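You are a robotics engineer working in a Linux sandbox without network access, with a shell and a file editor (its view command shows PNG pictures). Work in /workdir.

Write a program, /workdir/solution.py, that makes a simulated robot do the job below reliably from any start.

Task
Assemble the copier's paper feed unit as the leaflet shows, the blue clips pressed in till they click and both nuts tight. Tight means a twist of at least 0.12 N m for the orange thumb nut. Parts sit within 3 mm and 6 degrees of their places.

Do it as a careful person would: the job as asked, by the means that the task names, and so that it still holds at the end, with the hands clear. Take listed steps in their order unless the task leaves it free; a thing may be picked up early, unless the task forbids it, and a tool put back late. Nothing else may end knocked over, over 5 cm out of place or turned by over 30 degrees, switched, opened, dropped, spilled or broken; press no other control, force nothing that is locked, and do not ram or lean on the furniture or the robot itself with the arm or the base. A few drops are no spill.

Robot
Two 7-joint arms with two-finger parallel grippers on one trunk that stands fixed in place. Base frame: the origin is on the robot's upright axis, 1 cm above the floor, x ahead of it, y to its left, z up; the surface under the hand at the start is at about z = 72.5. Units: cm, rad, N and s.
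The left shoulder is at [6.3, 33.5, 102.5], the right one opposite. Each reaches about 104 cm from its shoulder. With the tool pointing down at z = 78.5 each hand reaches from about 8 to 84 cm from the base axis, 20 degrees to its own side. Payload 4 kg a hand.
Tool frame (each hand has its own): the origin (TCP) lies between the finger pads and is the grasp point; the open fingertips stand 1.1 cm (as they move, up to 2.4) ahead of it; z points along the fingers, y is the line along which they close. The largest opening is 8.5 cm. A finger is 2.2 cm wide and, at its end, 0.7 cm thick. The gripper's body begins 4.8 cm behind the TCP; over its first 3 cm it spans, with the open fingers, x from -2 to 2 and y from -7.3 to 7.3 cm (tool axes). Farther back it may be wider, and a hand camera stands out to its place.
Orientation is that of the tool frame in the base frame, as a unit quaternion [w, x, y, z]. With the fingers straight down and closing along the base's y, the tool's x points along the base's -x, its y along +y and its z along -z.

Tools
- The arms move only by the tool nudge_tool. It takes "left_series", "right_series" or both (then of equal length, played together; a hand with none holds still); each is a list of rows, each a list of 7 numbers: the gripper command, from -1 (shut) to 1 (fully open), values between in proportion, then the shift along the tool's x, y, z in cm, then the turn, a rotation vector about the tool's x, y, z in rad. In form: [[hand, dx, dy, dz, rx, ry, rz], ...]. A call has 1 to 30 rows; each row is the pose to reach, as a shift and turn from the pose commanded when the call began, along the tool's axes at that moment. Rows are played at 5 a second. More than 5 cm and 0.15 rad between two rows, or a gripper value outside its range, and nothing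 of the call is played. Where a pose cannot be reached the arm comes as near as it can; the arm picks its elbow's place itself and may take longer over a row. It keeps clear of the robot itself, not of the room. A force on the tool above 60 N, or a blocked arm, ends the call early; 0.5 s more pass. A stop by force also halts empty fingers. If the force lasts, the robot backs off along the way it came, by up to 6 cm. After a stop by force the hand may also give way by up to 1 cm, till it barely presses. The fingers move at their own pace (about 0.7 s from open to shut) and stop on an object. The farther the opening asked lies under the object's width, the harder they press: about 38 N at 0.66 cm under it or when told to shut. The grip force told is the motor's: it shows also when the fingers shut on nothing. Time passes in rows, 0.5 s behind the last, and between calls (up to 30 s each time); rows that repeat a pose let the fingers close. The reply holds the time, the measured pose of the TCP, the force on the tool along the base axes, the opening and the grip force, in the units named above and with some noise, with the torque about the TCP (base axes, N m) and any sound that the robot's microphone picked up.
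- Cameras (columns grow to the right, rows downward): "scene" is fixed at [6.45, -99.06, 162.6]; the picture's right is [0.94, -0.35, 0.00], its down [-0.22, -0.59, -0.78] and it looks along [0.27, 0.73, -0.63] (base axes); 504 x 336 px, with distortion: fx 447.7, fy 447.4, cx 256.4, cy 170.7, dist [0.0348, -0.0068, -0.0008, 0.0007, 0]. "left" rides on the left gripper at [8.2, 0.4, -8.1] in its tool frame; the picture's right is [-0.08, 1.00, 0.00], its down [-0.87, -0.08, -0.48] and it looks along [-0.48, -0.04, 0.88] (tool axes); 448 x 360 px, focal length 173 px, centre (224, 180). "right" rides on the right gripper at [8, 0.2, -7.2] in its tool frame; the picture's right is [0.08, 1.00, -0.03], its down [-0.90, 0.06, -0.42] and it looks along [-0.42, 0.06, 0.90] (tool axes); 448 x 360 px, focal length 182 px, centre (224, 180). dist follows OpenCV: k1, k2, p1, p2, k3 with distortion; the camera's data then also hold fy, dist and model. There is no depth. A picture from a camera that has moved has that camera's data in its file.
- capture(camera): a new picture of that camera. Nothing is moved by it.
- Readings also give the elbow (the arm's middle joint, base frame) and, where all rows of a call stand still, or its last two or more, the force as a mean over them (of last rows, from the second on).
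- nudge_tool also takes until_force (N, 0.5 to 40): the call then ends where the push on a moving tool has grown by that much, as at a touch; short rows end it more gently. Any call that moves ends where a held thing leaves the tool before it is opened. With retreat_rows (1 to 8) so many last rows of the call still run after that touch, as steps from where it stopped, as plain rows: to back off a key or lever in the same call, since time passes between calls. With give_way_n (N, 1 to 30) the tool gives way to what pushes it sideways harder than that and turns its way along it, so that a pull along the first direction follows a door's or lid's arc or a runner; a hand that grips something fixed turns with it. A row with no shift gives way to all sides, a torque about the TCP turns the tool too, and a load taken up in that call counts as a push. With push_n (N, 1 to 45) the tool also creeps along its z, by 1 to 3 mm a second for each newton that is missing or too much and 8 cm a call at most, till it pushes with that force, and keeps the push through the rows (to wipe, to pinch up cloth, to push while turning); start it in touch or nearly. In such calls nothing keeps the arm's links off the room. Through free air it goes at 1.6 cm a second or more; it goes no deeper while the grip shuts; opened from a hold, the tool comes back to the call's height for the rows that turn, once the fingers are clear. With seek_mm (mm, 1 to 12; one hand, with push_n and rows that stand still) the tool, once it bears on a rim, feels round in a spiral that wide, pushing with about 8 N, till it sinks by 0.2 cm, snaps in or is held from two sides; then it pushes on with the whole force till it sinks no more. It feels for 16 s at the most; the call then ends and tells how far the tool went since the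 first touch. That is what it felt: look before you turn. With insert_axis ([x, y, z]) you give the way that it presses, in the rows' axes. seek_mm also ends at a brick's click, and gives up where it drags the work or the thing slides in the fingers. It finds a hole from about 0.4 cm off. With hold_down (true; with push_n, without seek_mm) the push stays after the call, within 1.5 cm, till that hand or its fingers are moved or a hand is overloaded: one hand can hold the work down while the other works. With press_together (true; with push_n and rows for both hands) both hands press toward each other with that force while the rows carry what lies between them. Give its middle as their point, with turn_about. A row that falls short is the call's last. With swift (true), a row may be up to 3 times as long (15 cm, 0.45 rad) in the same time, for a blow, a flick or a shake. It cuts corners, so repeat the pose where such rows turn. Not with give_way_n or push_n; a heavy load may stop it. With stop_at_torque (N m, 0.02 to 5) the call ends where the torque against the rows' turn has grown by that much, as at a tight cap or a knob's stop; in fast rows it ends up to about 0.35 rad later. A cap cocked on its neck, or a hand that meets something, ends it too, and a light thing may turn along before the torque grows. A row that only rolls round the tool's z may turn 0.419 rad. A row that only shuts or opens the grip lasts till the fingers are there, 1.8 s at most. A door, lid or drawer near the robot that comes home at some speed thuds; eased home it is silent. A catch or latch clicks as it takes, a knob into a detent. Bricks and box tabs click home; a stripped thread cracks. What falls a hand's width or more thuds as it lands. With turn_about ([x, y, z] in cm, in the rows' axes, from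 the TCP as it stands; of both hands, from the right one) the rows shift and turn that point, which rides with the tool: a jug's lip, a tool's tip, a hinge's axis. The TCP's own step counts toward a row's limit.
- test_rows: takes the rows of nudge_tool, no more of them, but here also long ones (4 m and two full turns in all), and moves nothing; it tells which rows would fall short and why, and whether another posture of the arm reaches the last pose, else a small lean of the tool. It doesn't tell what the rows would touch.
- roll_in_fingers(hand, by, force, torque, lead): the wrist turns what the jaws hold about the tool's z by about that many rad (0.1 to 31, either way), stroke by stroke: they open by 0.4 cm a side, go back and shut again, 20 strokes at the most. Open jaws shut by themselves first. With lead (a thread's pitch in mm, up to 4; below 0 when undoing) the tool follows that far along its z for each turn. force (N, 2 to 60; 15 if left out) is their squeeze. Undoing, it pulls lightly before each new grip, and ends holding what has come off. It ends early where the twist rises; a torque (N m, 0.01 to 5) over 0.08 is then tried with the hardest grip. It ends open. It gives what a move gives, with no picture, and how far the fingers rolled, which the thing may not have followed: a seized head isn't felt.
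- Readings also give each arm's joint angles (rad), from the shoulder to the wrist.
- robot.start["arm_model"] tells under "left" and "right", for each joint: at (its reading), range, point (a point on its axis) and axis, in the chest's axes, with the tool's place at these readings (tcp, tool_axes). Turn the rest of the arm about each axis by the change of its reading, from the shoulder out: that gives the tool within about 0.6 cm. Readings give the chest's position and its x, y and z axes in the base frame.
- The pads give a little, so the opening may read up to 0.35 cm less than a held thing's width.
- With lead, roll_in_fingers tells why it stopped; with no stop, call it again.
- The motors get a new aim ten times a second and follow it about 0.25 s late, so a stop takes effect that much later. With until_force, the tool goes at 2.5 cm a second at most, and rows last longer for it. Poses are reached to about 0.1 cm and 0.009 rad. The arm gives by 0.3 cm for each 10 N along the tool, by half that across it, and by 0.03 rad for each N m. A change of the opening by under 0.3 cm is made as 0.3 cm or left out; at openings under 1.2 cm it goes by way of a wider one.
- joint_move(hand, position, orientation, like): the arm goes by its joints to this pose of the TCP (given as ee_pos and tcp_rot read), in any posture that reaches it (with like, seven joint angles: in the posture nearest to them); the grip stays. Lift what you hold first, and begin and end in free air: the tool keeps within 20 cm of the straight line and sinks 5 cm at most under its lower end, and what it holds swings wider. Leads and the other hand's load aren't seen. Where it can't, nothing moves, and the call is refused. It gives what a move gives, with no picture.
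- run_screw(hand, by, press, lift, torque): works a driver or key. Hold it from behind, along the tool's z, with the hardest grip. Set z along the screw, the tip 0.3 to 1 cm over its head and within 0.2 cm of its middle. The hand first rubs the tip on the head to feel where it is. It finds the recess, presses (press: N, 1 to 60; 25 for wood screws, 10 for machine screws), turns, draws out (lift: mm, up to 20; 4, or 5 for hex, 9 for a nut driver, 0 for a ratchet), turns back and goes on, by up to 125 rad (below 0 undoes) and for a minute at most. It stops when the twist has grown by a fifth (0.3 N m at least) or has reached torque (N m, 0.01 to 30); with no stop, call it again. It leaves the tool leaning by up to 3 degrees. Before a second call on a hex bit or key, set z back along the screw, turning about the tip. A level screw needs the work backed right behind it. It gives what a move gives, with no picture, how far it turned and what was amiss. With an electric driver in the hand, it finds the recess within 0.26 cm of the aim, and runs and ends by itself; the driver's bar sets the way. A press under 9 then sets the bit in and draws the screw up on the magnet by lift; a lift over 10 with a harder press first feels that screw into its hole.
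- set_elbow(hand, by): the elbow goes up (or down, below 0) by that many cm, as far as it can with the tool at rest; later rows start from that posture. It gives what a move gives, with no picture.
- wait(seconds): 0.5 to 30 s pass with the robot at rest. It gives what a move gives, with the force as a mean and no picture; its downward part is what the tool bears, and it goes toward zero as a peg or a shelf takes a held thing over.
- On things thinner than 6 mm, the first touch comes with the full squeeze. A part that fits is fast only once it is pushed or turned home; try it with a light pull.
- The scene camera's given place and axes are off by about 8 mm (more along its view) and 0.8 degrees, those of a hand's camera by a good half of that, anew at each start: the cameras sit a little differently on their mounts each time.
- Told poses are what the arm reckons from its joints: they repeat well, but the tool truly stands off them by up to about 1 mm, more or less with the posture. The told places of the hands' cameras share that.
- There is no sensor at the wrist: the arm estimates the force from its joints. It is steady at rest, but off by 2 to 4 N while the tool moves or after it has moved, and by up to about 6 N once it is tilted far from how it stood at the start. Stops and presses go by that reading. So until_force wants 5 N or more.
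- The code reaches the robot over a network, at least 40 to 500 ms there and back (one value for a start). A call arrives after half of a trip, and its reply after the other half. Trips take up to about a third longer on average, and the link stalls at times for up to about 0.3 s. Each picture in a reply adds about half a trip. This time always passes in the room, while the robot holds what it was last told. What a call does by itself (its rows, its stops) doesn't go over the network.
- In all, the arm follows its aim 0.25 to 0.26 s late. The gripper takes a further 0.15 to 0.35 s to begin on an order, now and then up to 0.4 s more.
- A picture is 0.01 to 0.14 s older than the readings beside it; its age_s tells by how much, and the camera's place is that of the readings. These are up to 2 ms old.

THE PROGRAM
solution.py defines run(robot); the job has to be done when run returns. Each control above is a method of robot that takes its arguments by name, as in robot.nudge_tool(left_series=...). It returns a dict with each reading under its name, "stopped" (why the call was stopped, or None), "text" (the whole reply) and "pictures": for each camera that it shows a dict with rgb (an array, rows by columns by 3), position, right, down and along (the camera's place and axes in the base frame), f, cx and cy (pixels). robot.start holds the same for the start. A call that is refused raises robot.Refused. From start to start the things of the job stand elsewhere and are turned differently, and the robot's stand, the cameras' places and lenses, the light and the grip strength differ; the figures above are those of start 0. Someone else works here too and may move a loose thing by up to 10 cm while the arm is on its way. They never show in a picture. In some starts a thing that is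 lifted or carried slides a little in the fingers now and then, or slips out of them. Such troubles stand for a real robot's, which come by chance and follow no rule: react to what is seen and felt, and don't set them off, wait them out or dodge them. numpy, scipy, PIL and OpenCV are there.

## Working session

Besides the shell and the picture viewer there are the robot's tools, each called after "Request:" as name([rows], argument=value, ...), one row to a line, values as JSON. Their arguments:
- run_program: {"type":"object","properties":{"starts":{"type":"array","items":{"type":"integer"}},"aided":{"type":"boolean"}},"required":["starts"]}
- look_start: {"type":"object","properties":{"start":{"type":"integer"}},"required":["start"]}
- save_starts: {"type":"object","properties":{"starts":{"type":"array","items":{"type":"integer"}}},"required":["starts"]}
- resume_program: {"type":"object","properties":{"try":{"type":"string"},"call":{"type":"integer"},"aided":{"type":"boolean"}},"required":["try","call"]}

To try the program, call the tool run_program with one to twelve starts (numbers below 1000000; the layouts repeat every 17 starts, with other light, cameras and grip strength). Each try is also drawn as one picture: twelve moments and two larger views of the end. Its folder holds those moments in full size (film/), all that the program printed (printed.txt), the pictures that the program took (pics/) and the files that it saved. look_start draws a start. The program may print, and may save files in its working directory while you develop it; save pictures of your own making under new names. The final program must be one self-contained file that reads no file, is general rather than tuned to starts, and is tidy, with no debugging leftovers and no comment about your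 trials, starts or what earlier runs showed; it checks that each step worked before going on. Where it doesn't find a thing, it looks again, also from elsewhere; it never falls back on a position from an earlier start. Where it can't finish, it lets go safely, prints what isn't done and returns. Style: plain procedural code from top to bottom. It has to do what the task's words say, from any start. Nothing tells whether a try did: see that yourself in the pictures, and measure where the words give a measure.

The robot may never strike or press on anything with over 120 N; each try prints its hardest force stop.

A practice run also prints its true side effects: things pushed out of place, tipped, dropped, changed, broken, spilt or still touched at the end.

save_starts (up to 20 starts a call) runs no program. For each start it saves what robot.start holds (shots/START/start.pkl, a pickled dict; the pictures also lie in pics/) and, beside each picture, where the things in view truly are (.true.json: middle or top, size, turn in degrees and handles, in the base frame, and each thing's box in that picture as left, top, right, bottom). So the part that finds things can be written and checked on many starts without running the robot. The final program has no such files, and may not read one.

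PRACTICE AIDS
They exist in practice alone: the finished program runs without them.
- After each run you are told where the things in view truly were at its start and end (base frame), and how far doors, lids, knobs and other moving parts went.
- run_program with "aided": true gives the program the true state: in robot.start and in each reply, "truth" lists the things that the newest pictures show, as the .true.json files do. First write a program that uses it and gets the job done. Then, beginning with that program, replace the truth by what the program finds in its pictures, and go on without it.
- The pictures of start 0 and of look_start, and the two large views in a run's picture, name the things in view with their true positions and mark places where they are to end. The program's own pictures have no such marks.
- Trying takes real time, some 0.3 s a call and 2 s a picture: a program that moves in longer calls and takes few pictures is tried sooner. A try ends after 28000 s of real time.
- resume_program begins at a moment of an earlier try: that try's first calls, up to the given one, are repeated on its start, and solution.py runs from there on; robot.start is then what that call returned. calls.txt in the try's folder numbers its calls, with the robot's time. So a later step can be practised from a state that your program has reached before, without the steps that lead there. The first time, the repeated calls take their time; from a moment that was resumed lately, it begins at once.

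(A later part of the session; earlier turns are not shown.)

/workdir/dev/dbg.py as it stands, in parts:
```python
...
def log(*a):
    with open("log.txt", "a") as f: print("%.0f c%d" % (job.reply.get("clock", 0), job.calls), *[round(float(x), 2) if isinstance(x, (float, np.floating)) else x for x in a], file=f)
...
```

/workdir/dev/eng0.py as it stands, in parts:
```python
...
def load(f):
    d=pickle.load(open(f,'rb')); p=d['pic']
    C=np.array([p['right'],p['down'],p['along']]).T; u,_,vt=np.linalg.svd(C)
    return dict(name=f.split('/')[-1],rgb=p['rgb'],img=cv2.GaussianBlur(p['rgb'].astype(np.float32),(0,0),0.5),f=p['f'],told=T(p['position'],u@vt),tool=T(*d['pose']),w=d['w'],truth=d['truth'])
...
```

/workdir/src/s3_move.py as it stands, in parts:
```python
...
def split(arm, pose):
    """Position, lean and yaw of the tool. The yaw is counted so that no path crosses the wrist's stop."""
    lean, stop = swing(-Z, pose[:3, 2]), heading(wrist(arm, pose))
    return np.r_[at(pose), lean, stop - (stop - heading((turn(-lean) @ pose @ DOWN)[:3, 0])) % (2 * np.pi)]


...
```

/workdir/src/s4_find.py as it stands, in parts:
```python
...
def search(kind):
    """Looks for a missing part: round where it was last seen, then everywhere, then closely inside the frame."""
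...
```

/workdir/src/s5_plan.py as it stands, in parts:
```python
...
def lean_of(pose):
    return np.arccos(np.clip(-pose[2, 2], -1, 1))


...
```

Request:
run_program(starts=[0,1,2,5,8,13], aided=true)

```text
start 0: the program ran to its end; ended at 1597 s after 749 calls; force stops 0; side effects: none; picture: runs/014_start0/film.png
truly, at the start (base frame, cm): pad spring middle [42.1, 3.9, 73.7], turned 156.0 degrees; cork separation pad middle [41.3, -5.4, 74.2], turned -84.0 degrees; white bearing middle [34.9, -2.3, 74.0], turned 171.0 degrees; white bearing middle [46.3, 20.3, 74.0], turned -160.0 degrees; white bearing middle [37.6, -9.5, 74.0], turned -149.0 degrees; white bearing middle [38.2, -32.0, 74.0], turned -6.0 degrees; green pick roller shaft middle [57.8, 26.0, 75.8], turned -84.0 degrees; black transport roller shaft middle [63.5, -25.7, 75.8], turned -84.0 degrees; paper guide middle [51.1, 25.0, 74.6], turned -91.0 degrees; blue bearing clip middle [32.9, 12.5, 73.8], turned 41.0 degrees; blue bearing clip middle [38.3, 4.0, 73.8], turned 144.0 degrees; blue bearing clip middle [42.2, -34.9, 73.8], turned -105.0 degrees; orange thumb nut middle [58.5, 5.8, 73.8], turned 35.0 degrees; orange thumb nut middle [40.0, -20.9, 73.8], turned -166.0 degrees; feed unit frame middle [51.5, -0.4, 76.4], turned -84.0 degrees; feed unit job board middle [50.1, -0.6, 74.3], turned -84.0 degrees
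truly, at the end (base frame, cm): cork separation pad middle [49.2, -0.7, 75.1], turned -84.0 degrees; white bearing middle [52.9, 9.0, 76.3], turned -84.0 degrees; white bearing middle [50.1, -9.9, 76.3], turned -84.0 degrees; green pick roller shaft middle [49.2, -1.1, 76.8], turned -84.0 degrees; black transport roller shaft middle [53.9, -0.7, 76.8], turned -84.0 degrees; paper guide middle [51.5, -0.5, 78.9], turned -85.0 degrees; blue bearing clip middle [48.3, 8.5, 78.2], turned 96.0 degrees; blue bearing clip middle [52.9, 9.0, 78.2], turned 95.0 degrees; blue bearing clip middle [50.1, -9.8, 78.2], turned 96.0 degrees; blue bearing clip middle [54.8, -9.4, 78.2], turned 95.0 degrees; orange thumb nut middle [50.9, 6.1, 79.5], turned -98.0 degrees; orange thumb nut middle [52.2, -7.0, 79.5], turned 55.0 degrees
The feed unit is assembled.

start 1: the program ran to its end; ended at 1033 s after 836 calls; force stops 1, the hardest at 65 N; side effects: none; picture: runs/014_start1/film.png
truly, at the start (base frame, cm): pad spring middle [36.5, -17.2, 74.8], turned 130.0 degrees; cork separation pad middle [35.3, -12.2, 75.2], turned -88.0 degrees; white bearing middle [32.6, -19.0, 75.1], turned -55.0 degrees; white bearing middle [56.7, 1.0, 75.1], turned -129.0 degrees; white bearing middle [28.9, -4.4, 75.1], turned 69.0 degrees; white bearing middle [57.2, -13.5, 75.1], turned -85.0 degrees; green pick roller shaft middle [53.8, 17.4, 76.9], turned 92.0 degrees; black transport roller shaft middle [55.6, -33.8, 76.9], turned -88.0 degrees; paper guide middle [47.9, 14.2, 75.6], turned 83.0 degrees; blue bearing clip middle [26.5, -17.5, 74.3], turned -9.0 degrees; blue bearing clip middle [26.2, 21.7, 74.7], turned 164.0 degrees; blue bearing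 clip middle [33.5, -38.7, 74.9], turned -52.0 degrees; blue bearing clip middle [30.7, -28.9, 74.9], turned 19.0 degrees; orange thumb nut middle [27.1, -11.9, 74.3], turned -64.0 degrees; orange thumb nut middle [50.7, -36.7, 74.9], turned -13.0 degrees; feed unit leaflet middle [73.3, -5.3, 86.9], turned -89.0 degrees
truly, at the end (base frame, cm): cork separation pad middle [46.1, -8.7, 76.7], turned -68.0 degrees; white bearing middle [49.4, -17.2, 77.8], turned -68.0 degrees; white bearing middle [50.4, 3.6, 75.2], turned -69.0 degrees; white bearing middle [42.7, -0.3, 77.8], turned 112.0 degrees; white bearing middle [58.1, -17.0, 75.1], turned 17.0 degrees; green pick roller shaft middle [46.2, -9.2, 78.3], turned -68.0 degrees; black transport roller shaft middle [56.5, -5.7, 76.2], turned -67.0 degrees; paper guide middle [54.0, 18.1, 74.8], turned 91.0 degrees; blue bearing clip middle [29.4, -0.9, 74.3], turned 117.0 degrees; blue bearing clip middle [52.9, 3.6, 74.9], turned 153.0 degrees; blue bearing clip middle [42.7, -0.3, 79.7], turned -67.0 degrees; blue bearing clip middle [49.4, -17.1, 79.7], turned -68.0 degrees; orange thumb nut middle [27.1, -11.9, 74.3], turned -64.0 degrees; orange thumb nut middle [53.9, -32.9, 74.9], turned -15.0 degrees
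Not fitted: 1 x clip, 1 x guide, 2 x nut (the fingers met something beside the clip).

start 2: the program ran to its end; ended at 1479 s after 738 calls; force stops 0; side effects: none; picture: runs/014_start2/film.png
truly, at the start (base frame, cm): pad spring middle [39.8, -10.5, 74.3], turned 87.0 degrees; cork separation pad middle [39.2, -4.2, 74.8], turned -90.0 degrees; white bearing middle [62.8, 8.3, 74.6], turned -97.0 degrees; white bearing middle [30.9, 13.5, 74.4], turned 46.0 degrees; white bearing middle [35.6, -29.5, 74.6], turned -58.0 degrees; white bearing middle [40.2, -17.6, 74.6], turned -128.0 degrees; green pick roller shaft middle [59.1, 25.9, 76.5], turned 90.0 degrees; black transport roller shaft middle [59.6, -27.0, 76.5], turned -90.0 degrees; paper guide middle [51.1, 26.2, 75.2], turned 109.0 degrees; blue bearing clip middle [45.6, 15.9, 74.4], turned -143.0 degrees; blue bearing clip middle [36.3, 26.1, 74.4], turned -43.0 degrees; blue bearing clip middle [31.7, 10.7, 74.4], turned 78.0 degrees; blue bearing clip middle [32.0, -11.9, 74.4], turned -99.0 degrees; orange thumb nut middle [33.6, -14.8, 74.5], turned 77.0 degrees; orange thumb nut middle [52.0, -22.3, 74.5], turned -70.0 degrees; feed unit frame middle [50.0, -0.2, 77.1], turned -90.0 degrees
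truly, at the end (base frame, cm): white bearing middle [47.5, 9.2, 77.0], turned -89.0 degrees; white bearing middle [52.2, 9.3, 77.0], turned 91.0 degrees; green pick roller shaft middle [47.7, -0.6, 77.5], turned -89.0 degrees; black transport roller shaft middle [52.4, -0.6, 77.5], turned -89.0 degrees; paper guide middle [50.0, -0.1, 79.7], turned 91.0 degrees; blue bearing clip middle [52.5, -9.5, 78.9], turned -89.0 degrees; blue bearing clip middle [47.5, 9.2, 78.9], turned -89.0 degrees; blue bearing clip middle [52.2, 9.3, 78.9], turned 92.0 degrees; blue bearing clip middle [47.8, -9.6, 78.9], turned 91.0 degrees; orange thumb nut middle [49.9, 6.6, 80.2], turned -1.0 degrees; orange thumb nut middle [50.1, -6.9, 80.2], turned -94.0 degrees
The feed unit is assembled.

start 5: the program ran to its end; ended at 1611 s after 751 calls; force stops 0; side effects: none; picture: runs/014_start5/film.png
truly, at the start (base frame, cm): pad spring middle [37.2, 17.1, 75.1], turned 10.0 degrees; cork separation pad middle [35.7, 6.8, 75.6], turned -88.0 degrees; white bearing middle [55.1, 19.1, 75.4], turned -178.0 degrees; white bearing middle [31.8, 3.6, 75.4], turned 140.0 degrees; white bearing middle [32.0, -16.6, 75.4], turned -78.0 degrees; white bearing middle [54.8, 8.1, 75.4], turned -123.0 degrees; green pick roller shaft middle [54.4, 36.6, 77.2], turned 92.0 degrees; black transport roller shaft middle [56.0, -15.0, 77.2], turned -88.0 degrees; paper guide middle [45.1, 33.4, 75.6], turned 80.0 degrees; blue bearing clip middle [25.8, 31.3, 74.8], turned -125.0 degrees; blue bearing clip middle [31.0, 27.5, 75.2], turned 85.0 degrees; blue bearing clip middle [30.1, 18.2, 75.2], turned 164.0 degrees; blue bearing clip middle [38.7, 0.2, 75.2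], turned -91.0 degrees; orange thumb nut middle [48.7, -22.6, 75.2], turned -165.0 degrees; orange thumb nut middle [38.2, -9.1, 75.2], turned -7.0 degrees; feed unit frame middle [46.1, 11.0, 77.7], turned -88.0 degrees
truly, at the end (base frame, cm): cork separation pad middle [43.8, 10.8, 76.5], turned -89.0 degrees; white bearing middle [48.2, 20.1, 77.7], turned -89.0 degrees; white bearing middle [44.0, 1.7, 77.7], turned 91.0 degrees; white bearing middle [43.6, 19.9, 77.7], turned -89.0 degrees; white bearing middle [48.6, 1.8, 77.7], turned -89.0 degrees; green pick roller shaft middle [43.8, 10.4, 78.1], turned -89.0 degrees; black transport roller shaft middle [48.4, 10.5, 78.1], turned -89.0 degrees; paper guide middle [46.1, 10.8, 80.3], turned 91.0 degrees; blue bearing clip middle [44.0, 1.7, 79.5], turned -89.0 degrees; blue bearing clip middle [48.6, 1.8, 79.5], turned 92.0 degrees; blue bearing clip middle [48.2, 20.1, 79.5], turned 91.0 degrees; blue bearing clip middle [43.6, 20.0, 79.5], turned -89.0 degrees; orange thumb nut middle [45.9, 17.4, 80.8], turned 135.0 degrees; orange thumb nut middle [46.3, 4.4, 80.8], turned -68.0 degrees; feed unit frame middle [46.1, 10.9, 77.7], turned -89.0 degrees; feed unit job board middle [44.7, 10.9, 75.7], turned -88.0 degrees
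The feed unit is assembled.

start 8: the program ran to its end; ended at 1772 s after 963 calls; force stops 0; side effects: none; picture: runs/014_start8/film.png
truly, at the start (base frame, cm): pad spring middle [42.0, -2.4, 74.5], turned 62.0 degrees; cork separation pad middle [39.3, -6.8, 75.0], turned -85.0 degrees; white bearing middle [29.8, 8.4, 74.2], turned 92.0 degrees; white bearing middle [29.8, 0.3, 74.1], turned -31.0 degrees; white bearing middle [41.6, -24.8, 74.8], turned -112.0 degrees; white bearing middle [51.2, -23.1, 74.8], turned 129.0 degrees; green pick roller shaft middle [56.5, 23.7, 76.6], turned 95.0 degrees; black transport roller shaft middle [60.6, -27.5, 76.6], turned -85.0 degrees; paper guide middle [49.6, 21.3, 75.3], turned -85.0 degrees; blue bearing clip middle [32.8, 6.8, 74.6], turned 148.0 degrees; blue bearing clip middle [31.3, 16.1, 74.6], turned -61.0 degrees; blue bearing clip middle [38.4, -25.9, 74.6], turned 10.0 degrees; blue bearing clip middle [60.9, -9.7, 74.6], turned -164.0 degrees; orange thumb nut middle [56.6, -35.4, 74.6], turned -9.0 degrees; orange thumb nut middle [33.3, -4.0, 74.6], turned 86.0 degrees; feed unit frame middle [49.5, -2.2, 77.1], turned -85.0 degrees
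truly, at the end (base frame, cm): white bearing middle [46.7, 6.8, 77.1], turned 94.0 degrees; white bearing middle [51.3, 7.1, 77.1], turned -86.0 degrees; green pick roller shaft middle [47.4, -2.8, 77.5], turned -86.0 degrees; black transport roller shaft middle [52.0, -2.4, 77.5], turned -86.0 degrees; paper guide middle [49.6, -2.1, 79.6], turned -86.0 degrees; blue bearing clip middle [51.2, 7.1, 78.9], turned 94.0 degrees; blue bearing clip middle [46.6, 6.8, 78.9], turned -86.0 degrees; blue bearing clip middle [52.5, -11.1, 78.9], turned -86.0 degrees; blue bearing clip middle [47.9, -11.4, 78.9], turned 94.0 degrees; orange thumb nut middle [49.1, 4.3, 80.2], turned 169.0 degrees; orange thumb nut middle [50.0, -8.6, 80.2], turned -52.0 degrees
The feed unit is assembled.

start 13: the program ran to its end; ended at 1443 s after 721 calls; force stops 0; side effects: none; picture: runs/014_start13/film.png
truly, at the start (base frame, cm): pad spring middle [60.3, 6.2, 75.2], turned -45.0 degrees; cork separation pad middle [57.1, -3.8, 75.7], turned -96.0 degrees; white bearing middle [55.0, 18.9, 75.5], turned -65.0 degrees; white bearing middle [56.2, 11.6, 75.5], turned -169.0 degrees; white bearing middle [74.8, -9.7, 75.5], turned 20.0 degrees; white bearing middle [67.8, -34.6, 75.5], turned 120.0 degrees; green pick roller shaft middle [79.1, 22.1, 77.3], turned 84.0 degrees; black transport roller shaft middle [73.5, -27.4, 77.3], turned -96.0 degrees; paper guide middle [72.0, 21.1, 76.1], turned -96.0 degrees; blue bearing clip middle [55.7, 30.0, 75.3], turned 177.0 degrees; blue bearing clip middle [82.0, -0.3, 75.3], turned -172.0 degrees; blue bearing clip middle [68.6, -25.6, 75.3], turned -28.0 degrees; blue bearing clip middle [60.1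, -25.5, 75.6], turned 2.0 degrees; orange thumb nut middle [49.5, -12.9, 75.4], turned 172.0 degrees; orange thumb nut middle [59.9, -15.0, 75.4], turned 93.0 degrees; feed unit frame middle [67.6, -1.3, 77.8], turned -96.0 degrees
truly, at the end (base frame, cm): cork separation pad middle [65.8, -1.2, 76.6], turned -96.0 degrees; white bearing middle [66.7, 7.6, 77.7], turned -96.0 degrees; white bearing middle [71.1, 7.2, 77.7], turned -96.0 degrees; white bearing middle [64.9, -9.9, 77.7], turned 84.0 degrees; white bearing middle [69.3, -10.3, 77.7], turned -96.0 degrees; green pick roller shaft middle [65.7, -1.5, 78.2], turned -96.0 degrees; black transport roller shaft middle [70.1, -2.0, 78.2], turned -96.0 degrees; paper guide middle [68.0, -1.3, 80.2], turned -96.0 degrees; blue bearing clip middle [66.7, 7.6, 79.5], turned -96.0 degrees; blue bearing clip middle [64.8, -9.9, 79.5], turned -96.0 degrees; blue bearing clip middle [69.3, -10.4, 79.5], turned -96.0 degrees; blue bearing clip middle [71.1, 7.2, 79.5], turned -96.0 degrees; orange thumb nut middle [67.3, -7.6, 80.7], turned 41.0 degrees; orange thumb nut middle [68.6, 4.9, 80.7], turned -121.0 degrees
The feed unit is assembled.
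```

```bash
cd /workdir/runs; for s in 0 2 5 8 13; do echo "--- $s $(grep -E 'SETBACK' 014_start$s/log.txt | cut -d' ' -f2,5- | tr '\n' ';')"; grep " roll " 014_start$s/log.txt | python -c "
import sys,re
o=[]
for l in sys.stdin:
    w=l.split(); y=re.findall(r\"'orange', \[.*?\], (-?\d+)\",l); o.append('%s:%s%s/%s%s'%(w[3],w[4],'T' if 'rose to the torque' in l else '' if '] None' in l else l[l.index(']'):][:60],y and y[0],'' if 'None [' in l else 'SOUND'))
print(' '.join(o))"; done; echo; grep -E "SETBACK" 014_start1/log.txt | cut -c1-100; grep -E "stopped|reach" 014_start1/moves.txt | grep -v -E "'touch'| test " | cut -c1-250
```

```text
--- 0 c189 bearing slipped;c385 clip did not go in;c432 clip did not go in;c603 clip slipped;
0.3:14.66/74 0.3:15.53/-97 0.3:9.44T/69 0.3:0.02T/64 0.4:3.19T/58 0.4:2.85T/55 0.3:14.66/-77 0.3:15.71/103 0.3:8.99T/-76 0.5:10.14/-94 0.7:4.0/-96 1.0:4.0/-97 1.5:4.0/-98
--- 2 c363 fingers missed the clip;c370 clip is not where it was;c498 clip did not go in;c562 fingers missed the clip;
0.3:16.75/45 0.3:15.71/-143 0.3:4.71T/-71 0.3:0.19T/-81 0.4:0.45T/-96 0.4:0.02T/-95 0.3:16.58/-151 0.3:15.71/29 0.3:4.99T/76 0.5:0.02T/60 0.7:0.28T/35 1.0:0.93T/17 1.5:11.28/-1
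--- 5 c215 bearing did not go in;c469 left hand fell short;c479 left hand fell short;
0.3:14.14/-81 0.3:15.71/98 0.3:2.74T/-56 0.3:7.5/-62 0.3:6.14T/-65 0.4:3.44T/-67 0.4:3.32] it turns too hard, or the strokes slip, at about 0.31 N m /-68 0.3:14.31/100 0.3:15.53/-67 0.3:2.74T/144 0.5:13.61/139 0.7:4.0/138 1.0:4.0/136 1.5:4.0/135
--- 8 c320 green shaft did not go in;c368 black shaft slipped;c456 fingers missed the clip;c464 clip is not where it was;c546 clip did not go in;c593 clip did not go in;c820 clip did not go in;
0.3:15.18/-63 0.3:15.71/117 0.3:2.69T/-39 0.3:0.04T/-45 0.4:0.02T/-50 0.4:0.02T/-52 0.3:14.14/-78 0.3:15.71/101 0.3:3.37T/-119 0.5:0.7T/-148 0.7:0.12T/-165 1.0:4.73T/173 1.5:1.92] it turns too hard, or the strokes slip, at about 1.33 N m /169
--- 13 c228 bearing is not where it was;c560 clip did not go in;
0.3:14.14/72 0.3:15.53/-99 0.3:3.37T/55 0.3:0.02T/52 0.4:0.04T/45 0.4:0.04T/41 0.3:13.79/8 0.3:12.57/6 0.3:6.34T/-19 0.5:0.04T/-33 0.7:0.73T/-70 1.0:0.26T/-85 1.5:0.72T/-121

692 c579 SETBACK the right hand fell short
835 c683 SETBACK the right hand fell short
885 c722 SETBACK the fingers missed the clip
905 c740 SETBACK the fingers met something beside the clip
925 c755 SETBACK the fingers missed the clip
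948 c774 SETBACK the fingers met something beside the clip
976 c795 SETBACK the fingers missed the clip
1000 c809 SETBACK the fingers missed the clip
1014 c821 SETBACK the fingers met something beside the clip
1029 c834 SETBACK the fingers met something beside the clip
578 691.3 r nudge 4  [ -6.7  -10.15   6.85] F [2.0, -1.4, 0.7] w 1.72 40.5 {'stopped': 'stopped in row 3 (right hand): the arm was blocked (upper arm on something outside); the commanded pose is now the measured one', 'right hand out of reach, approa
579 692.2 r nudge 4  [-6.26 -9.21  7.51] F [0.1, -1.3, -0.6] w 1.72 40.7 {'stopped': 'stopped in row 2 (right hand): the arm was blocked (upper arm on something outside); the commanded pose is now the measured one', 'right hand out of reach, approach
581 698.4 r nudge 21  [ -6.83 -11.57   5.94] F [1.8, -2.4, -1.1] w 0.9 0.0 {'stopped': 'stopped in row 21 (right hand): the held thing left the tool; the commanded pose is now the measured one', 'hardest press of base, trunk or arm so far': '52 N', '
682 833.4 r nudge 12  [-12.42  -8.76  10.16] F [1.2, -2.7, -1.4] w 1.72 44.6 {'right hand out of reach, approached as far as the arm can': 'row 3 (row 3: joint 1, 7 at its end (1 is at the shoulder); short by 0.2 cm and 0.122 rad)', 'hardest press of
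683 835.4 r nudge 6  [-10.18  10.2    9.59] F [1.9, -2.7, -2.4] w 1.72 44.7 {'stopped': 'stopped in row 6 (right hand): the force on the tool passed its limit at 65 N (the readings are from after the stop); the commanded pose is now the measured one'
```

```bash
cd /workdir/dev && cat > t_joints.py <<'E'
from lib import *
d,a,b=sys.argv[1],int(sys.argv[2]),int(sys.argv[3]); last=None
for f in sorted(glob.glob('../runs/'+d+'/v*.pkl'))[a-1:b]:
    D=pickle.load(open(f,'rb')); n=D['arm']['name']; r=D['reply']; q=np.array(r[n+'_joint angles'])
    if last is None or abs(q-last).max()>.5: print(f[-7:-4],int(r['clock']),n[0],q.round(1),'elb',np.round(r[n+'_elbow']),'tcp',np.round(r[n+'_ee_pos']),'lean %.1f'%lean_of(D['arm']['pose'])); last=q
E
python t_joints.py 014_start1 118 185 | sed 's/  */ /g'; awk '$2>="c560" && $2<="c581" || $2>="c670" && $2<="c690"' ../runs/014_start1/log.txt | grep -E "inspect|plan" | cut -c1-170 | sed 's/  */ /g';  awk '$1>=680 && $1<=686' ../runs/014_start1/moves.txt | cut -c1-420
```

```text
118 635 r [ 3. -0.7 2. 2.3 1. 0.7 -1.7] elb [ 32. -35. 136.] tcp [ 29. -14. 82.] lean 0.0
119 648 l [ 0.6 1.4 -1.5 1.2 -1.8 -1.6 2.9] elb [ 40. 11. 111.] tcp [ 32. -20. 82.] lean 0.0
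120 657 l [ 0.2 1.4 -1.6 1.8 -1.7 -1.5 2.7] elb [ 47. 28. 111.] tcp [34. -1. 78.] lean 0.0
121 673 r [ 2.9 -1.1 1.7 2. 1.2 1.1 -0.1] elb [ 43. -42. 121.] tcp [39. -4. 84.] lean 0.2
123 678 r [ 2.3 -1.6 1.9 2.4 2. 0.4 -0.2] elb [ 35. -63. 100.] tcp [34. -6. 79.] lean 1.0
124 709 l [ 0.3 0.9 -1.4 1.8 -2.2 -1.3 1.2] elb [ 38. 23. 128.] tcp [26. -4. 87.] lean 0.0
128 725 r [ 2.9 -1.1 1.7 2.3 1.4 0.9 -0.4] elb [ 42. -39. 123.] tcp [31. -5. 80.] lean 0.2
129 735 l [ 0.2 1. -1.3 2. -2. -1.2 1.4] elb [ 41. 25. 124.] tcp [27. -0. 82.] lean 0.0
131 758 r [ 2.9 -1.2 1.7 2.1 1.3 1. -0.2] elb [ 43. -42. 120.] tcp [38. -4. 81.] lean 0.2
133 770 l [ 0.1 1. -1.3 1.8 -2.1 -1.2 1.3] elb [ 42. 29. 125.] tcp [34. 1. 82.] lean 0.0
137 791 l [-0.1 1.3 -1.3 1.5 -2.4 -1.5 1.9] elb [ 46. 38. 113.] tcp [37. 8. 82.] lean 0.5
138 800 l [-0.7 1.8 -1.5 2.3 -1.3 -0.7 3. ] elb [37. 60. 94.] tcp [35. 5. 78.] lean 0.9
139 810 l [ 0.3 0.9 -1. 1.9 -2.2 -1. 1.4] elb [ 37. 24. 130.] tcp [31. -1. 81.] lean 0.0
141 820 r [ 2.4 -1.7 1.7 2.4 1.9 0.7 -0.2] elb [ 39. -59. 98.] tcp [35. -3. 80.] lean 0.9
142 854 l [ 0.3 0.7 -1.1 1.9 -2.4 -1. 1.4] elb [ 33. 25. 134.] tcp [28. -2. 87.] lean 0.0
146 865 l [ 0.2 1. -0.7 1.3 -2.6 -1.1 0.6] elb [ 39. 25. 127.] tcp [55. 2. 82.] lean 0.0
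148 876 l [-0.1 1.3 -1.5 1.5 -1.9 -1.5 3. ] elb [ 46. 37. 115.] tcp [50. 6. 83.] lean 0.0
149 889 l [ 0. 1.2 -1.3 1.6 -2. -1.4 1.6] elb [ 45. 33. 119.] tcp [46. 2. 82.] lean 0.0
151 900 l [-0.1 1.3 -1.5 1.5 -1.8 -1.6 3. ] elb [ 46. 36. 114.] tcp [49. 5. 83.] lean 0.0
153 917 l [-0.1 1.2 -1.4 1.7 -1.9 -1.3 1.3] elb [ 44. 40. 118.] tcp [49. 6. 83.] lean 0.1
156 942 l [-0.2 1. -1.2 1.7 -2.1 -0.9 -0.2] elb [ 40. 39. 126.] tcp [49. 6. 83.] lean 0.2
157 953 l [ 0.1 1.2 -1.4 1.5 -2. -1.4 1.6] elb [ 45. 31. 118.] tcp [46. -0. 82.] lean 0.0
159 968 l [-0.1 0.9 -1.1 1.8 -2.2 -0.9 -0.2] elb [ 39. 38. 128.] tcp [49. 6. 83.] lean 0.2
160 982 l [ 0.1 1.2 -1.3 1.5 -2. -1.4 1.6] elb [ 45. 31. 119.] tcp [46. 0. 82.] lean 0.0
162 992 l [-0.6 1.6 -1.7 1.8 -1.8 -1.1 3. ] elb [ 41. 56. 103.] tcp [49. 8. 82.] lean 0.6
163 1004 l [ 0.1 1.2 -1.3 1.5 -2. -1.3 1.6] elb [ 44. 30. 120.] tcp [45. -1. 82.] lean 0.0
165 1010 l [-0.8 1.7 -1.3 2.2 -1. -0.5 2.7] elb [ 34. 65. 100.] tcp [47. 9. 80.] lean 1.0
166 1019 l [ 0.1 1.2 -1.3 1.5 -2. -1.3 1.6] elb [ 44. 30. 120.] tcp [45. -0. 82.] lean 0.0
168 1025 l [-0.3 1.4 -1.6 1.7 -1.9 -1.3 3.1] elb [ 45. 48. 109.] tcp [51. 6. 83.] lean 0.4
675 c569 inspect clip 122 ([-8.95, -10.99, 0.67], 1, 96, 2.4, 0.77, 'T[0.0, 0.0, 0.0] t96')
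675 c570 plan move clip right 1.68 [-0.211 0. 2.834] [ 1. -0.015 0. -1.585] [34.383 -1.404 77.175 0.68 -0. 0. -4.712]
812 c672 inspect clip 140 ([-11.06, -10.04, 0.65], 1, 96, 3.4, 0.74, 'T[0.0, -0.0, 0.1] t96')
817 c674 plan move clip right 1.68 [-0.165 0. 2.886] [ 0.9 -0.005 0. -1.577] [55.303 1.103 77.04 0.78 -0. 0. -4.712]
680 826.8 r nudge 2  [ -8.89 -10.19   4.08] F [0.9, -2.0, -2.6] w 1.72 44.3 {'hardest press of base, trunk or arm so far': '52 N', 'stops so far': 2}
681 831.8 r nudge 21  [-12.27  -9.23  10.01] F [0.7, -2.5, -2.3] w 1.72 44.4 {'hardest press of base, trunk or arm so far': '52 N', 'stops so far': 2}
682 833.4 r nudge 12  [-12.42  -8.76  10.16] F [1.2, -2.7, -1.4] w 1.72 44.6 {'right hand out of reach, approached as far as the arm can': 'row 3 (row 3: joint 1, 7 at its end (1 is at the shoulder); short by 0.2 cm and 0.122 rad)', 'hardest press of base, trunk or arm so far': '52 N', 'stops so far': 2}
683 835.4 r nudge 6  [-10.18  10.2    9.59] F [1.9, -2.7, -2.4] w 1.72 44.7 {'stopped': 'stopped in row 6 (right hand): the force on the tool passed its limit at 65 N (the readings are from after the stop); the commanded pose is now the measured one', 'heard': 'pop', 'hardest press of base, trunk or arm so far': '52 N', 'stops so far': '3, the hardest at 65 N'}
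684 836.8 r nudge 4  [-10.26  10.07  12.53] F [1.4, -2.5, -3.3] w 1.72 44.7 {'hardest press of base, trunk or arm so far': '52 N', 'stops so far': '3, the hardest at 65 N'}
685 841.7 r nudge 21  [-12.57  -8.13   8.62] F [-7.7, -5.8, 3.4] w 1.72 44.2 {'hardest press of base, trunk or arm so far': '52 N', 'stops so far': '3, the hardest at 65 N'}
686 842.9 r nudge 3  [-9.54 -9.57  7.11] F [3.4, -2.9, 43.7] w 1.72 45.0 {'hardest press of base, trunk or arm so far': '52 N', 'stops so far': '3, the hardest at 65 N'}
```

View /workdir/runs/014_start1/film.png

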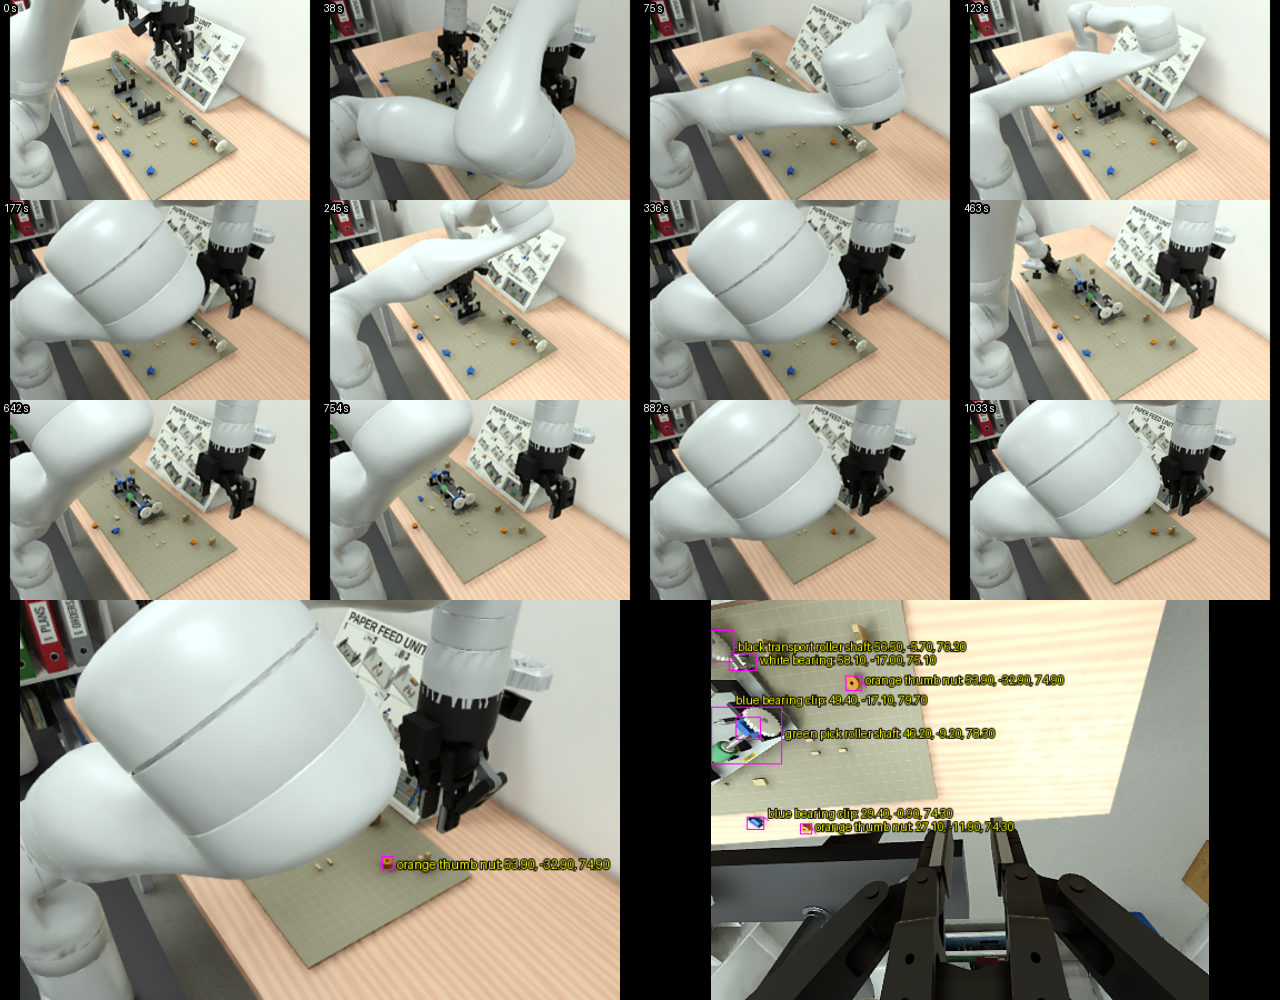

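```bash
cd /workdir/dev && python - <<'E'
from lib import *
for s in range(17):
    d=pickle.load(open('../shots/%d/start.pkl'%s,'rb'))
    print(s,*[(np.round(d[h+'_joint angles'],1).tolist(),np.round(d[h+'_elbow']).astype(int).tolist()) for h in ('left','right')])
for d in sorted(glob.glob('../runs/014_*')):
    last={};o=[]
    for f in sorted(glob.glob(d+'/v*.pkl')):
        D=pickle.load(open(f,'rb')); n=D['arm']['name']; r=D['reply']; q=np.array(r[n+'_joint angles']); b=tuple(np.sign(q[[1,5]]).astype(int).tolist())
        if last.get(n)!=b: o.append('%s%s%s'%(f[-7:-4],n[0],b)); last[n]=b
    print(d,*o)
E
grep "^57[89] " ../runs/014_start1/moves.txt | cut -c180-500
```

```text
0 ([0.5, 0.7, 1.1, 1.4, -0.6, 1.4, -2.6], [30, 21, 135]) ([-0.3, 0.5, -0.9, 1.5, 0.4, 1.3, 2.5], [26, -40, 139])
1 ([0.1, 0.6, -0.7, 1.3, 0.4, 1.4, 2.4], [30, 32, 137]) ([2.0, -0.6, 1.4, 1.7, 0.6, 1.6, 2.6], [16, -53, 138])
2 ([-0.2, 0.3, -0.5, 1.5, 0.1, 1.4, 2.9], [18, 36, 143]) ([-0.1, 0.5, -0.8, 1.4, 0.4, 1.4, 2.5], [26, -37, 139])
3 ([-0.3, 0.5, -0.8, 1.4, 0.3, 1.4, 2.6], [23, 39, 140]) ([-0.2, 0.6, -0.8, 1.5, 0.4, 1.3, 2.5], [27, -38, 138])
4 ([0.6, 0.6, 1.1, 1.4, -0.5, 1.5, -2.7], [25, 20, 138]) ([0.0, 0.4, -0.7, 1.4, 0.2, 1.4, 2.4], [21, -34, 142])
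5 ([-0.3, 0.5, 0.5, 1.4, -0.3, 1.3, -2.4], [27, 39, 138]) ([0.8, 0.4, 0.0, 1.4, 0.0, 1.4, 2.3], [17, -22, 142])
6 ([-0.2, 0.5, -0.8, 1.4, 0.3, 1.4, 2.6], [25, 38, 140]) ([-0.5, 0.5, -1.2, 1.5, 0.5, 1.4, 2.5], [24, -45, 139])
7 ([0.3, 0.4, 0.6, 1.5, -0.2, 1.3, -2.8], [21, 30, 142]) ([0.7, 0.3, -0.1, 1.4, 0.0, 1.4, 2.3], [17, -24, 142])
8 ([-0.4, 0.5, -1.0, 1.4, 0.5, 1.5, 2.5], [26, 42, 139]) ([-0.0, 0.6, -0.7, 1.3, 0.3, 1.4, 2.5], [28, -34, 138])
9 ([-0.3, 0.6, -1.0, 1.5, 0.5, 1.3, 2.4], [29, 41, 137]) ([-0.1, 0.3, -0.7, 1.5, 0.2, 1.4, 2.5], [19, -34, 142])
10 ([-0.7, 0.7, -1.5, 1.6, 0.7, 1.5, 2.4], [25, 50, 136]) ([-0.0, 0.3, -0.6, 1.5, 0.2, 1.4, 2.5], [19, -34, 142])
11 ([-0.3, 0.5, -0.8, 1.4, 0.4, 1.4, 2.5], [25, 39, 140]) ([-0.4, 0.4, -0.9, 1.5, 0.3, 1.4, 2.6], [22, -40, 141])
12 ([0.0, 0.2, -0.5, 1.5, 0.1, 1.4, 2.7], [15, 34, 144]) ([-0.4, 0.6, -1.1, 1.5, 0.5, 1.4, 2.4], [27, -43, 138])
13 ([-0.1, 0.3, -0.4, 1.5, 0.1, 1.3, 2.9], [18, 35, 143]) ([0.0, 0.4, -0.7, 1.4, 0.3, 1.4, 2.4], [22, -34, 142])
14 ([0.3, 0.4, 0.6, 1.6, -0.2, 1.2, -2.8], [20, 30, 142]) ([0.8, 0.4, -0.0, 1.5, 0.0, 1.3, 2.3], [18, -21, 141])
15 ([0.6, 0.5, 1.0, 1.5, -0.4, 1.3, -2.6], [24, 22, 139]) ([0.2, 0.6, -0.5, 1.2, 0.3, 1.4, 2.5], [30, -30, 137])
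16 ([-0.1, 0.3, -0.4, 1.4, 0.1, 1.4, 2.9], [18, 35, 143]) ([0.3, 0.4, -0.4, 1.4, 0.1, 1.4, 2.5], [22, -29, 141])
../runs/014_start0 001r(1, 1) 002l(1, 1)
../runs/014_start1 001r(-1, 1) 002l(1, 1) 105l(1, -1)
../runs/014_start13 001r(1, 1) 002l(1, 1)
../runs/014_start2 001r(1, 1) 002l(1, 1) 086r(1, -1) 108r(1, 1) 143r(1, -1)
../runs/014_start5 001r(1, 1) 002l(1, 1) 093r(1, -1) 095r(1, 1) 107l(1, -1) 129r(1, -1) 131r(1, 1) 133l(1, 1)
../runs/014_start8 001r(1, 1) 002l(1, 1) 066r(1, -1) 073r(1, 1) 116l(1, -1) 119l(1, 1) 179l(1, -1)
mmanded pose is now the measured one', 'right hand out of reach, approached as far as the arm can': 'row 2 (row 2: joint 2, 7 at its end (1 is at the shoulder); short by 0.1 cm and 0.122 rad)', 'hardest press of base, trunk or arm so far': '52 N', 'stops so far': 1}
anded pose is now the measured one', 'right hand out of reach, approached as far as the arm can': 'row 1 (row 1: joint 2, 7 at its end (1 is at the shoulder); short by 0.3 cm and 0.052 rad)', 'hardest press of base, trunk or arm so far': '52 N', 'stops so far': 2}
```

```bash
cd /workdir/runs
python - <<'E'
import re,glob
for d in sorted(glob.glob('014_*')):
    L=open(d+'/log.txt').read().split('== ')
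    for blk in L:
        if 'plan fit' in blk and 'lowered' in blk and (' ring ' in blk or blk.startswith('clip')):
            ls=blk.split('\n'); k=[i for i,l in enumerate(ls) if 'lowered' in l][0]; c=ls[k].split()[1][1:]
            mv=[l for l in open(d+'/moves.txt') if l.startswith(c+' ')][0]; pos=re.search(r'\} \[(.*?)\]',mv)[1].split()
            hs=[re.search(r'\[(.*?)\]',l)[1].split()[2][:4] for l in ls if 'lowered' in l or ' ring ' in l]
            last=[l for l in ls if 'ring 0.28' in l][:1]
            print(d[9:],c,ls[0].split()[0],mv.split()[2],'%.1f %.1f'%(float(pos[0]),float(pos[1])),'v'+ls[k-2].split()[3],ls[k-2][ls[k-2].index('T['):].replace(' ',''),' '.join(hs[:3]+hs[3:][-2:]),last and re.sub(r' +',' ',last[0].split('0.28 ')[1]) or '','|'.join(l.split('push')[1].strip() for l in ls if 'push' in l),'FAIL'*('SETBACK' in blk))
E
```

```text
0 168 bearing r 9.2 -2.4 v51 T[-0.0,0.1,0.0]t0 2.33 2.13 0.02   
0 211 bearing r -9.2 -2.3 v60 T[-0.0,0.1,0.0]t0 2.19 2.19 1.97 -0.1   
0 237 bearing r 9.2 2.3 v66 T[-0.0,0.1,-0.0]t0 2.28 2.10 -0.0   
0 320 black r 0.8 2.4 v88 T[0.0,0.0,-0.1]t9 0.74 0.58 0.00   
0 365 clip l -9.3 -2.3 v98 T[0.0,0.2,-0.1]t2 0.33 0.31 0.31 0.31 0.05 [ 0.145 -0.081 0.311] [-2.1 -2.1 6.4]  FAIL
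0 412 clip l -9.2 -2.3 v106 T[-0.0,0.1,-0.1]t0 0.27 0.26 0.26 0.26 -0.0 [ 0.085 -0.078 0.244] [-2. -2.1 7.2]  FAIL
0 479 clip l -9.4 -2.3 v118 T[0.0,0.1,-0.0]t1 0.24  38 snap 
0 502 clip l -9.3 2.3 v124 T[-0.0,0.2,-0.0]t0 0.20  38 snap 
0 564 clip l 8.9 -2.3 v138 T[0.1,0.1,0.1]t0 0.11  38 snap 
0 636 clip r 8.8 2.4 v155 T[0.1,0.1,0.1]t1 0.06  38 snap 
1 164 bearing l -9.1 -2.3 v47 T[0.0,0.0,0.1]t0 2.24 2.24 1.99 -0.0   
1 213 bearing r 9.0 -2.2 v59 T[0.1,0.0,0.1]t0 2.25 2.29 2.29 2.06 -0.0   
1 241 bearing l -9.0 2.4 v65 T[-0.0,0.1,0.1]t0 2.29 2.28 2.28 2.06 -0.0   
1 269 green l 0.6 -2.2 v71 T[-0.1,0.0,0.1]t9 0.68 0.64 0.64 0.37 -0.0   
1 353 clip l -9.0 -2.2 v87 T[-0.1,0.1,-0.0]t0 0.64 0.64 0.48 0.24  38 snap 
1 401 clip l -9.0 2.4 v97 T[-0.1,0.1,0.0]t0 0.55 0.58 0.39 0.20  38 snap 
1 481 clip l 9.3 -2.3 v111 T[0.0,0.1,0.1]t0 -0.0  38 snap 
13 216 bearing r 8.8 -2.2 v61 T[0.0,-0.0,0.0]t0 2.20 1.98 -0.0   
13 369 clip r 8.5 -2.2 v99 T[-0.0,0.0,0.0]t0 0.16  38 snap 
13 434 clip r 8.6 2.3 v113 T[-0.0,0.2,0.0]t0 0.20  38 snap 
13 496 clip l -8.9 -2.2 v127 T[-0.0,-0.0,0.2]t0 0.13  38 snap 
13 540 clip l -8.8 2.3 v137 T[-0.0,0.0,0.0]t0 0.31 0.31 0.31 0.28 0.02 [ 0.109 -0.074 0.315] [-4.7 -0.2 3.2]  FAIL
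13 589 clip l -8.8 2.4 v145 T[0.0,0.0,0.1]t0 0.20  38 snap 
13 635 nut r 6.5 0.4 v157 T[0.0,0.0,-0.1]t0 0.89 0.63 0.43   
2 168 bearing l -9.3 2.3 v51 T[0.0,-0.1,-0.0]t1 2.32 2.32 2.11 -0.0   
2 195 bearing r 9.4 -2.5 v57 T[0.1,0.0,0.1]t0 2.37 2.37 2.37 2.14 -0.0   
2 223 bearing l -9.2 -2.4 v63 T[0.0,-0.1,0.0]t0 2.32 2.31 2.32 1.12 -0.0   
2 346 clip l -9.3 -2.4 v91 T[-0.0,-0.1,0.0]t0 0.16  38 snap 
2 410 clip l -9.3 2.4 v106 T[-0.1,-0.2,0.1]t0 0.00  38 snap 
2 474 clip r 9.2 -2.6 v120 T[0.0,0.0,-0.0]t0 0.66 0.66 0.66 0.22 0.01 [ 0.002 -0.058 0.475] [-3.2 -2.4 -1.2]  FAIL
2 527 clip r 9.1 -2.7 v128 T[0.0,-0.1,0.0]t1 0.61 0.61 0.61 0.44 0.22  38 snap 
2 624 clip l 8.9 2.1 v149 T[-0.0,-0.1,0.1]t0 0.56 0.54 0.54 0.36 0.13  38 snap 
5 167 bearing l 9.2 2.2 v51 T[0.1,-0.0,0.1]t0 2.18 2.18 2.21 1.96 -0.0   
5 195 bearing l 9.2 -2.3 v57 T[0.3,-0.0,0.3]t0 1.96 1.97 1.98 2.01 0.05 [ 0.257 -0.165 1.973] [-2.7 -0.8 2.4]  FAIL
5 265 bearing r -9.1 -2.5 v71 T[0.1,-0.0,-0.0]t0 2.27 2.27 2.27 2.07 -0.0   
5 384 clip l -9.0 -2.4 v99 T[0.1,-0.2,0.3]t0 0.34 0.10 -0.0  38 snap 
5 455 clip r -9.0 2.3 v113 T[-0.0,0.0,-0.0]t0 0.23  38 snap 
5 561 clip l 8.9 -2.4 v135 T[0.0,0.0,-0.0]t0 0.56 0.38 0.16  38 snap 
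5 633 clip l 9.0 2.3 v149 T[0.0,-0.0,0.0]t0 0.53 0.37 0.18  38 snap 
5 724 nut r -6.4 -0.0 v174 T[0.2,-0.0,0.1]t0 0.65 0.53 0.23   
8 300 green l 0.5 -2.2 v83 T[0.0,0.0,0.0]t10 0.33 0.28 0.28 0.25 0.20 [ 0.116 -0.076 0.268] [-1.8 -0.9 6.5]  FAIL
8 524 clip l -9.2 -2.3 v131 T[-0.0,0.0,-0.1]t1 0.35 0.34 0.34 0.30 -0.0 [ 0.088 -0.102 0.334] [-3.5 0.8 5.1]  FAIL
8 573 clip l -9.2 -2.2 v139 T[0.0,0.0,-0.1]t0 0.26 0.24 0.24 0.26 -0.0 [ 0.06 -0.087 0.241] [-3.3 0.6 5.2]  FAIL
8 641 clip r -9.2 -2.2 v151 T[-0.0,-0.1,0.0]t0 0.22  38 snap 
8 665 clip l -9.2 2.6 v157 T[0.0,-0.1,0.0]t1 0.41 0.43 0.43 0.14 0.06 [ 0.123 -0.027 0.146] [-5.9 2.2 1.7] 38 snap 
8 737 clip r 8.8 -2.2 v171 T[-0.0,0.0,-0.1]t0 0.56 0.57 0.59 0.31 0.20  38 snap 
8 800 clip l 8.8 2.3 v185 T[-0.1,-0.1,-0.1]t0 0.28 0.27 0.27 0.27 -0.0 [ 0.016 -0.004 0.262] [-2.7 3.5 3.8]  FAIL
8 851 clip l 8.9 2.3 v193 T[-0.0,-0.0,-0.0]t0 0.23  38 snap 
```

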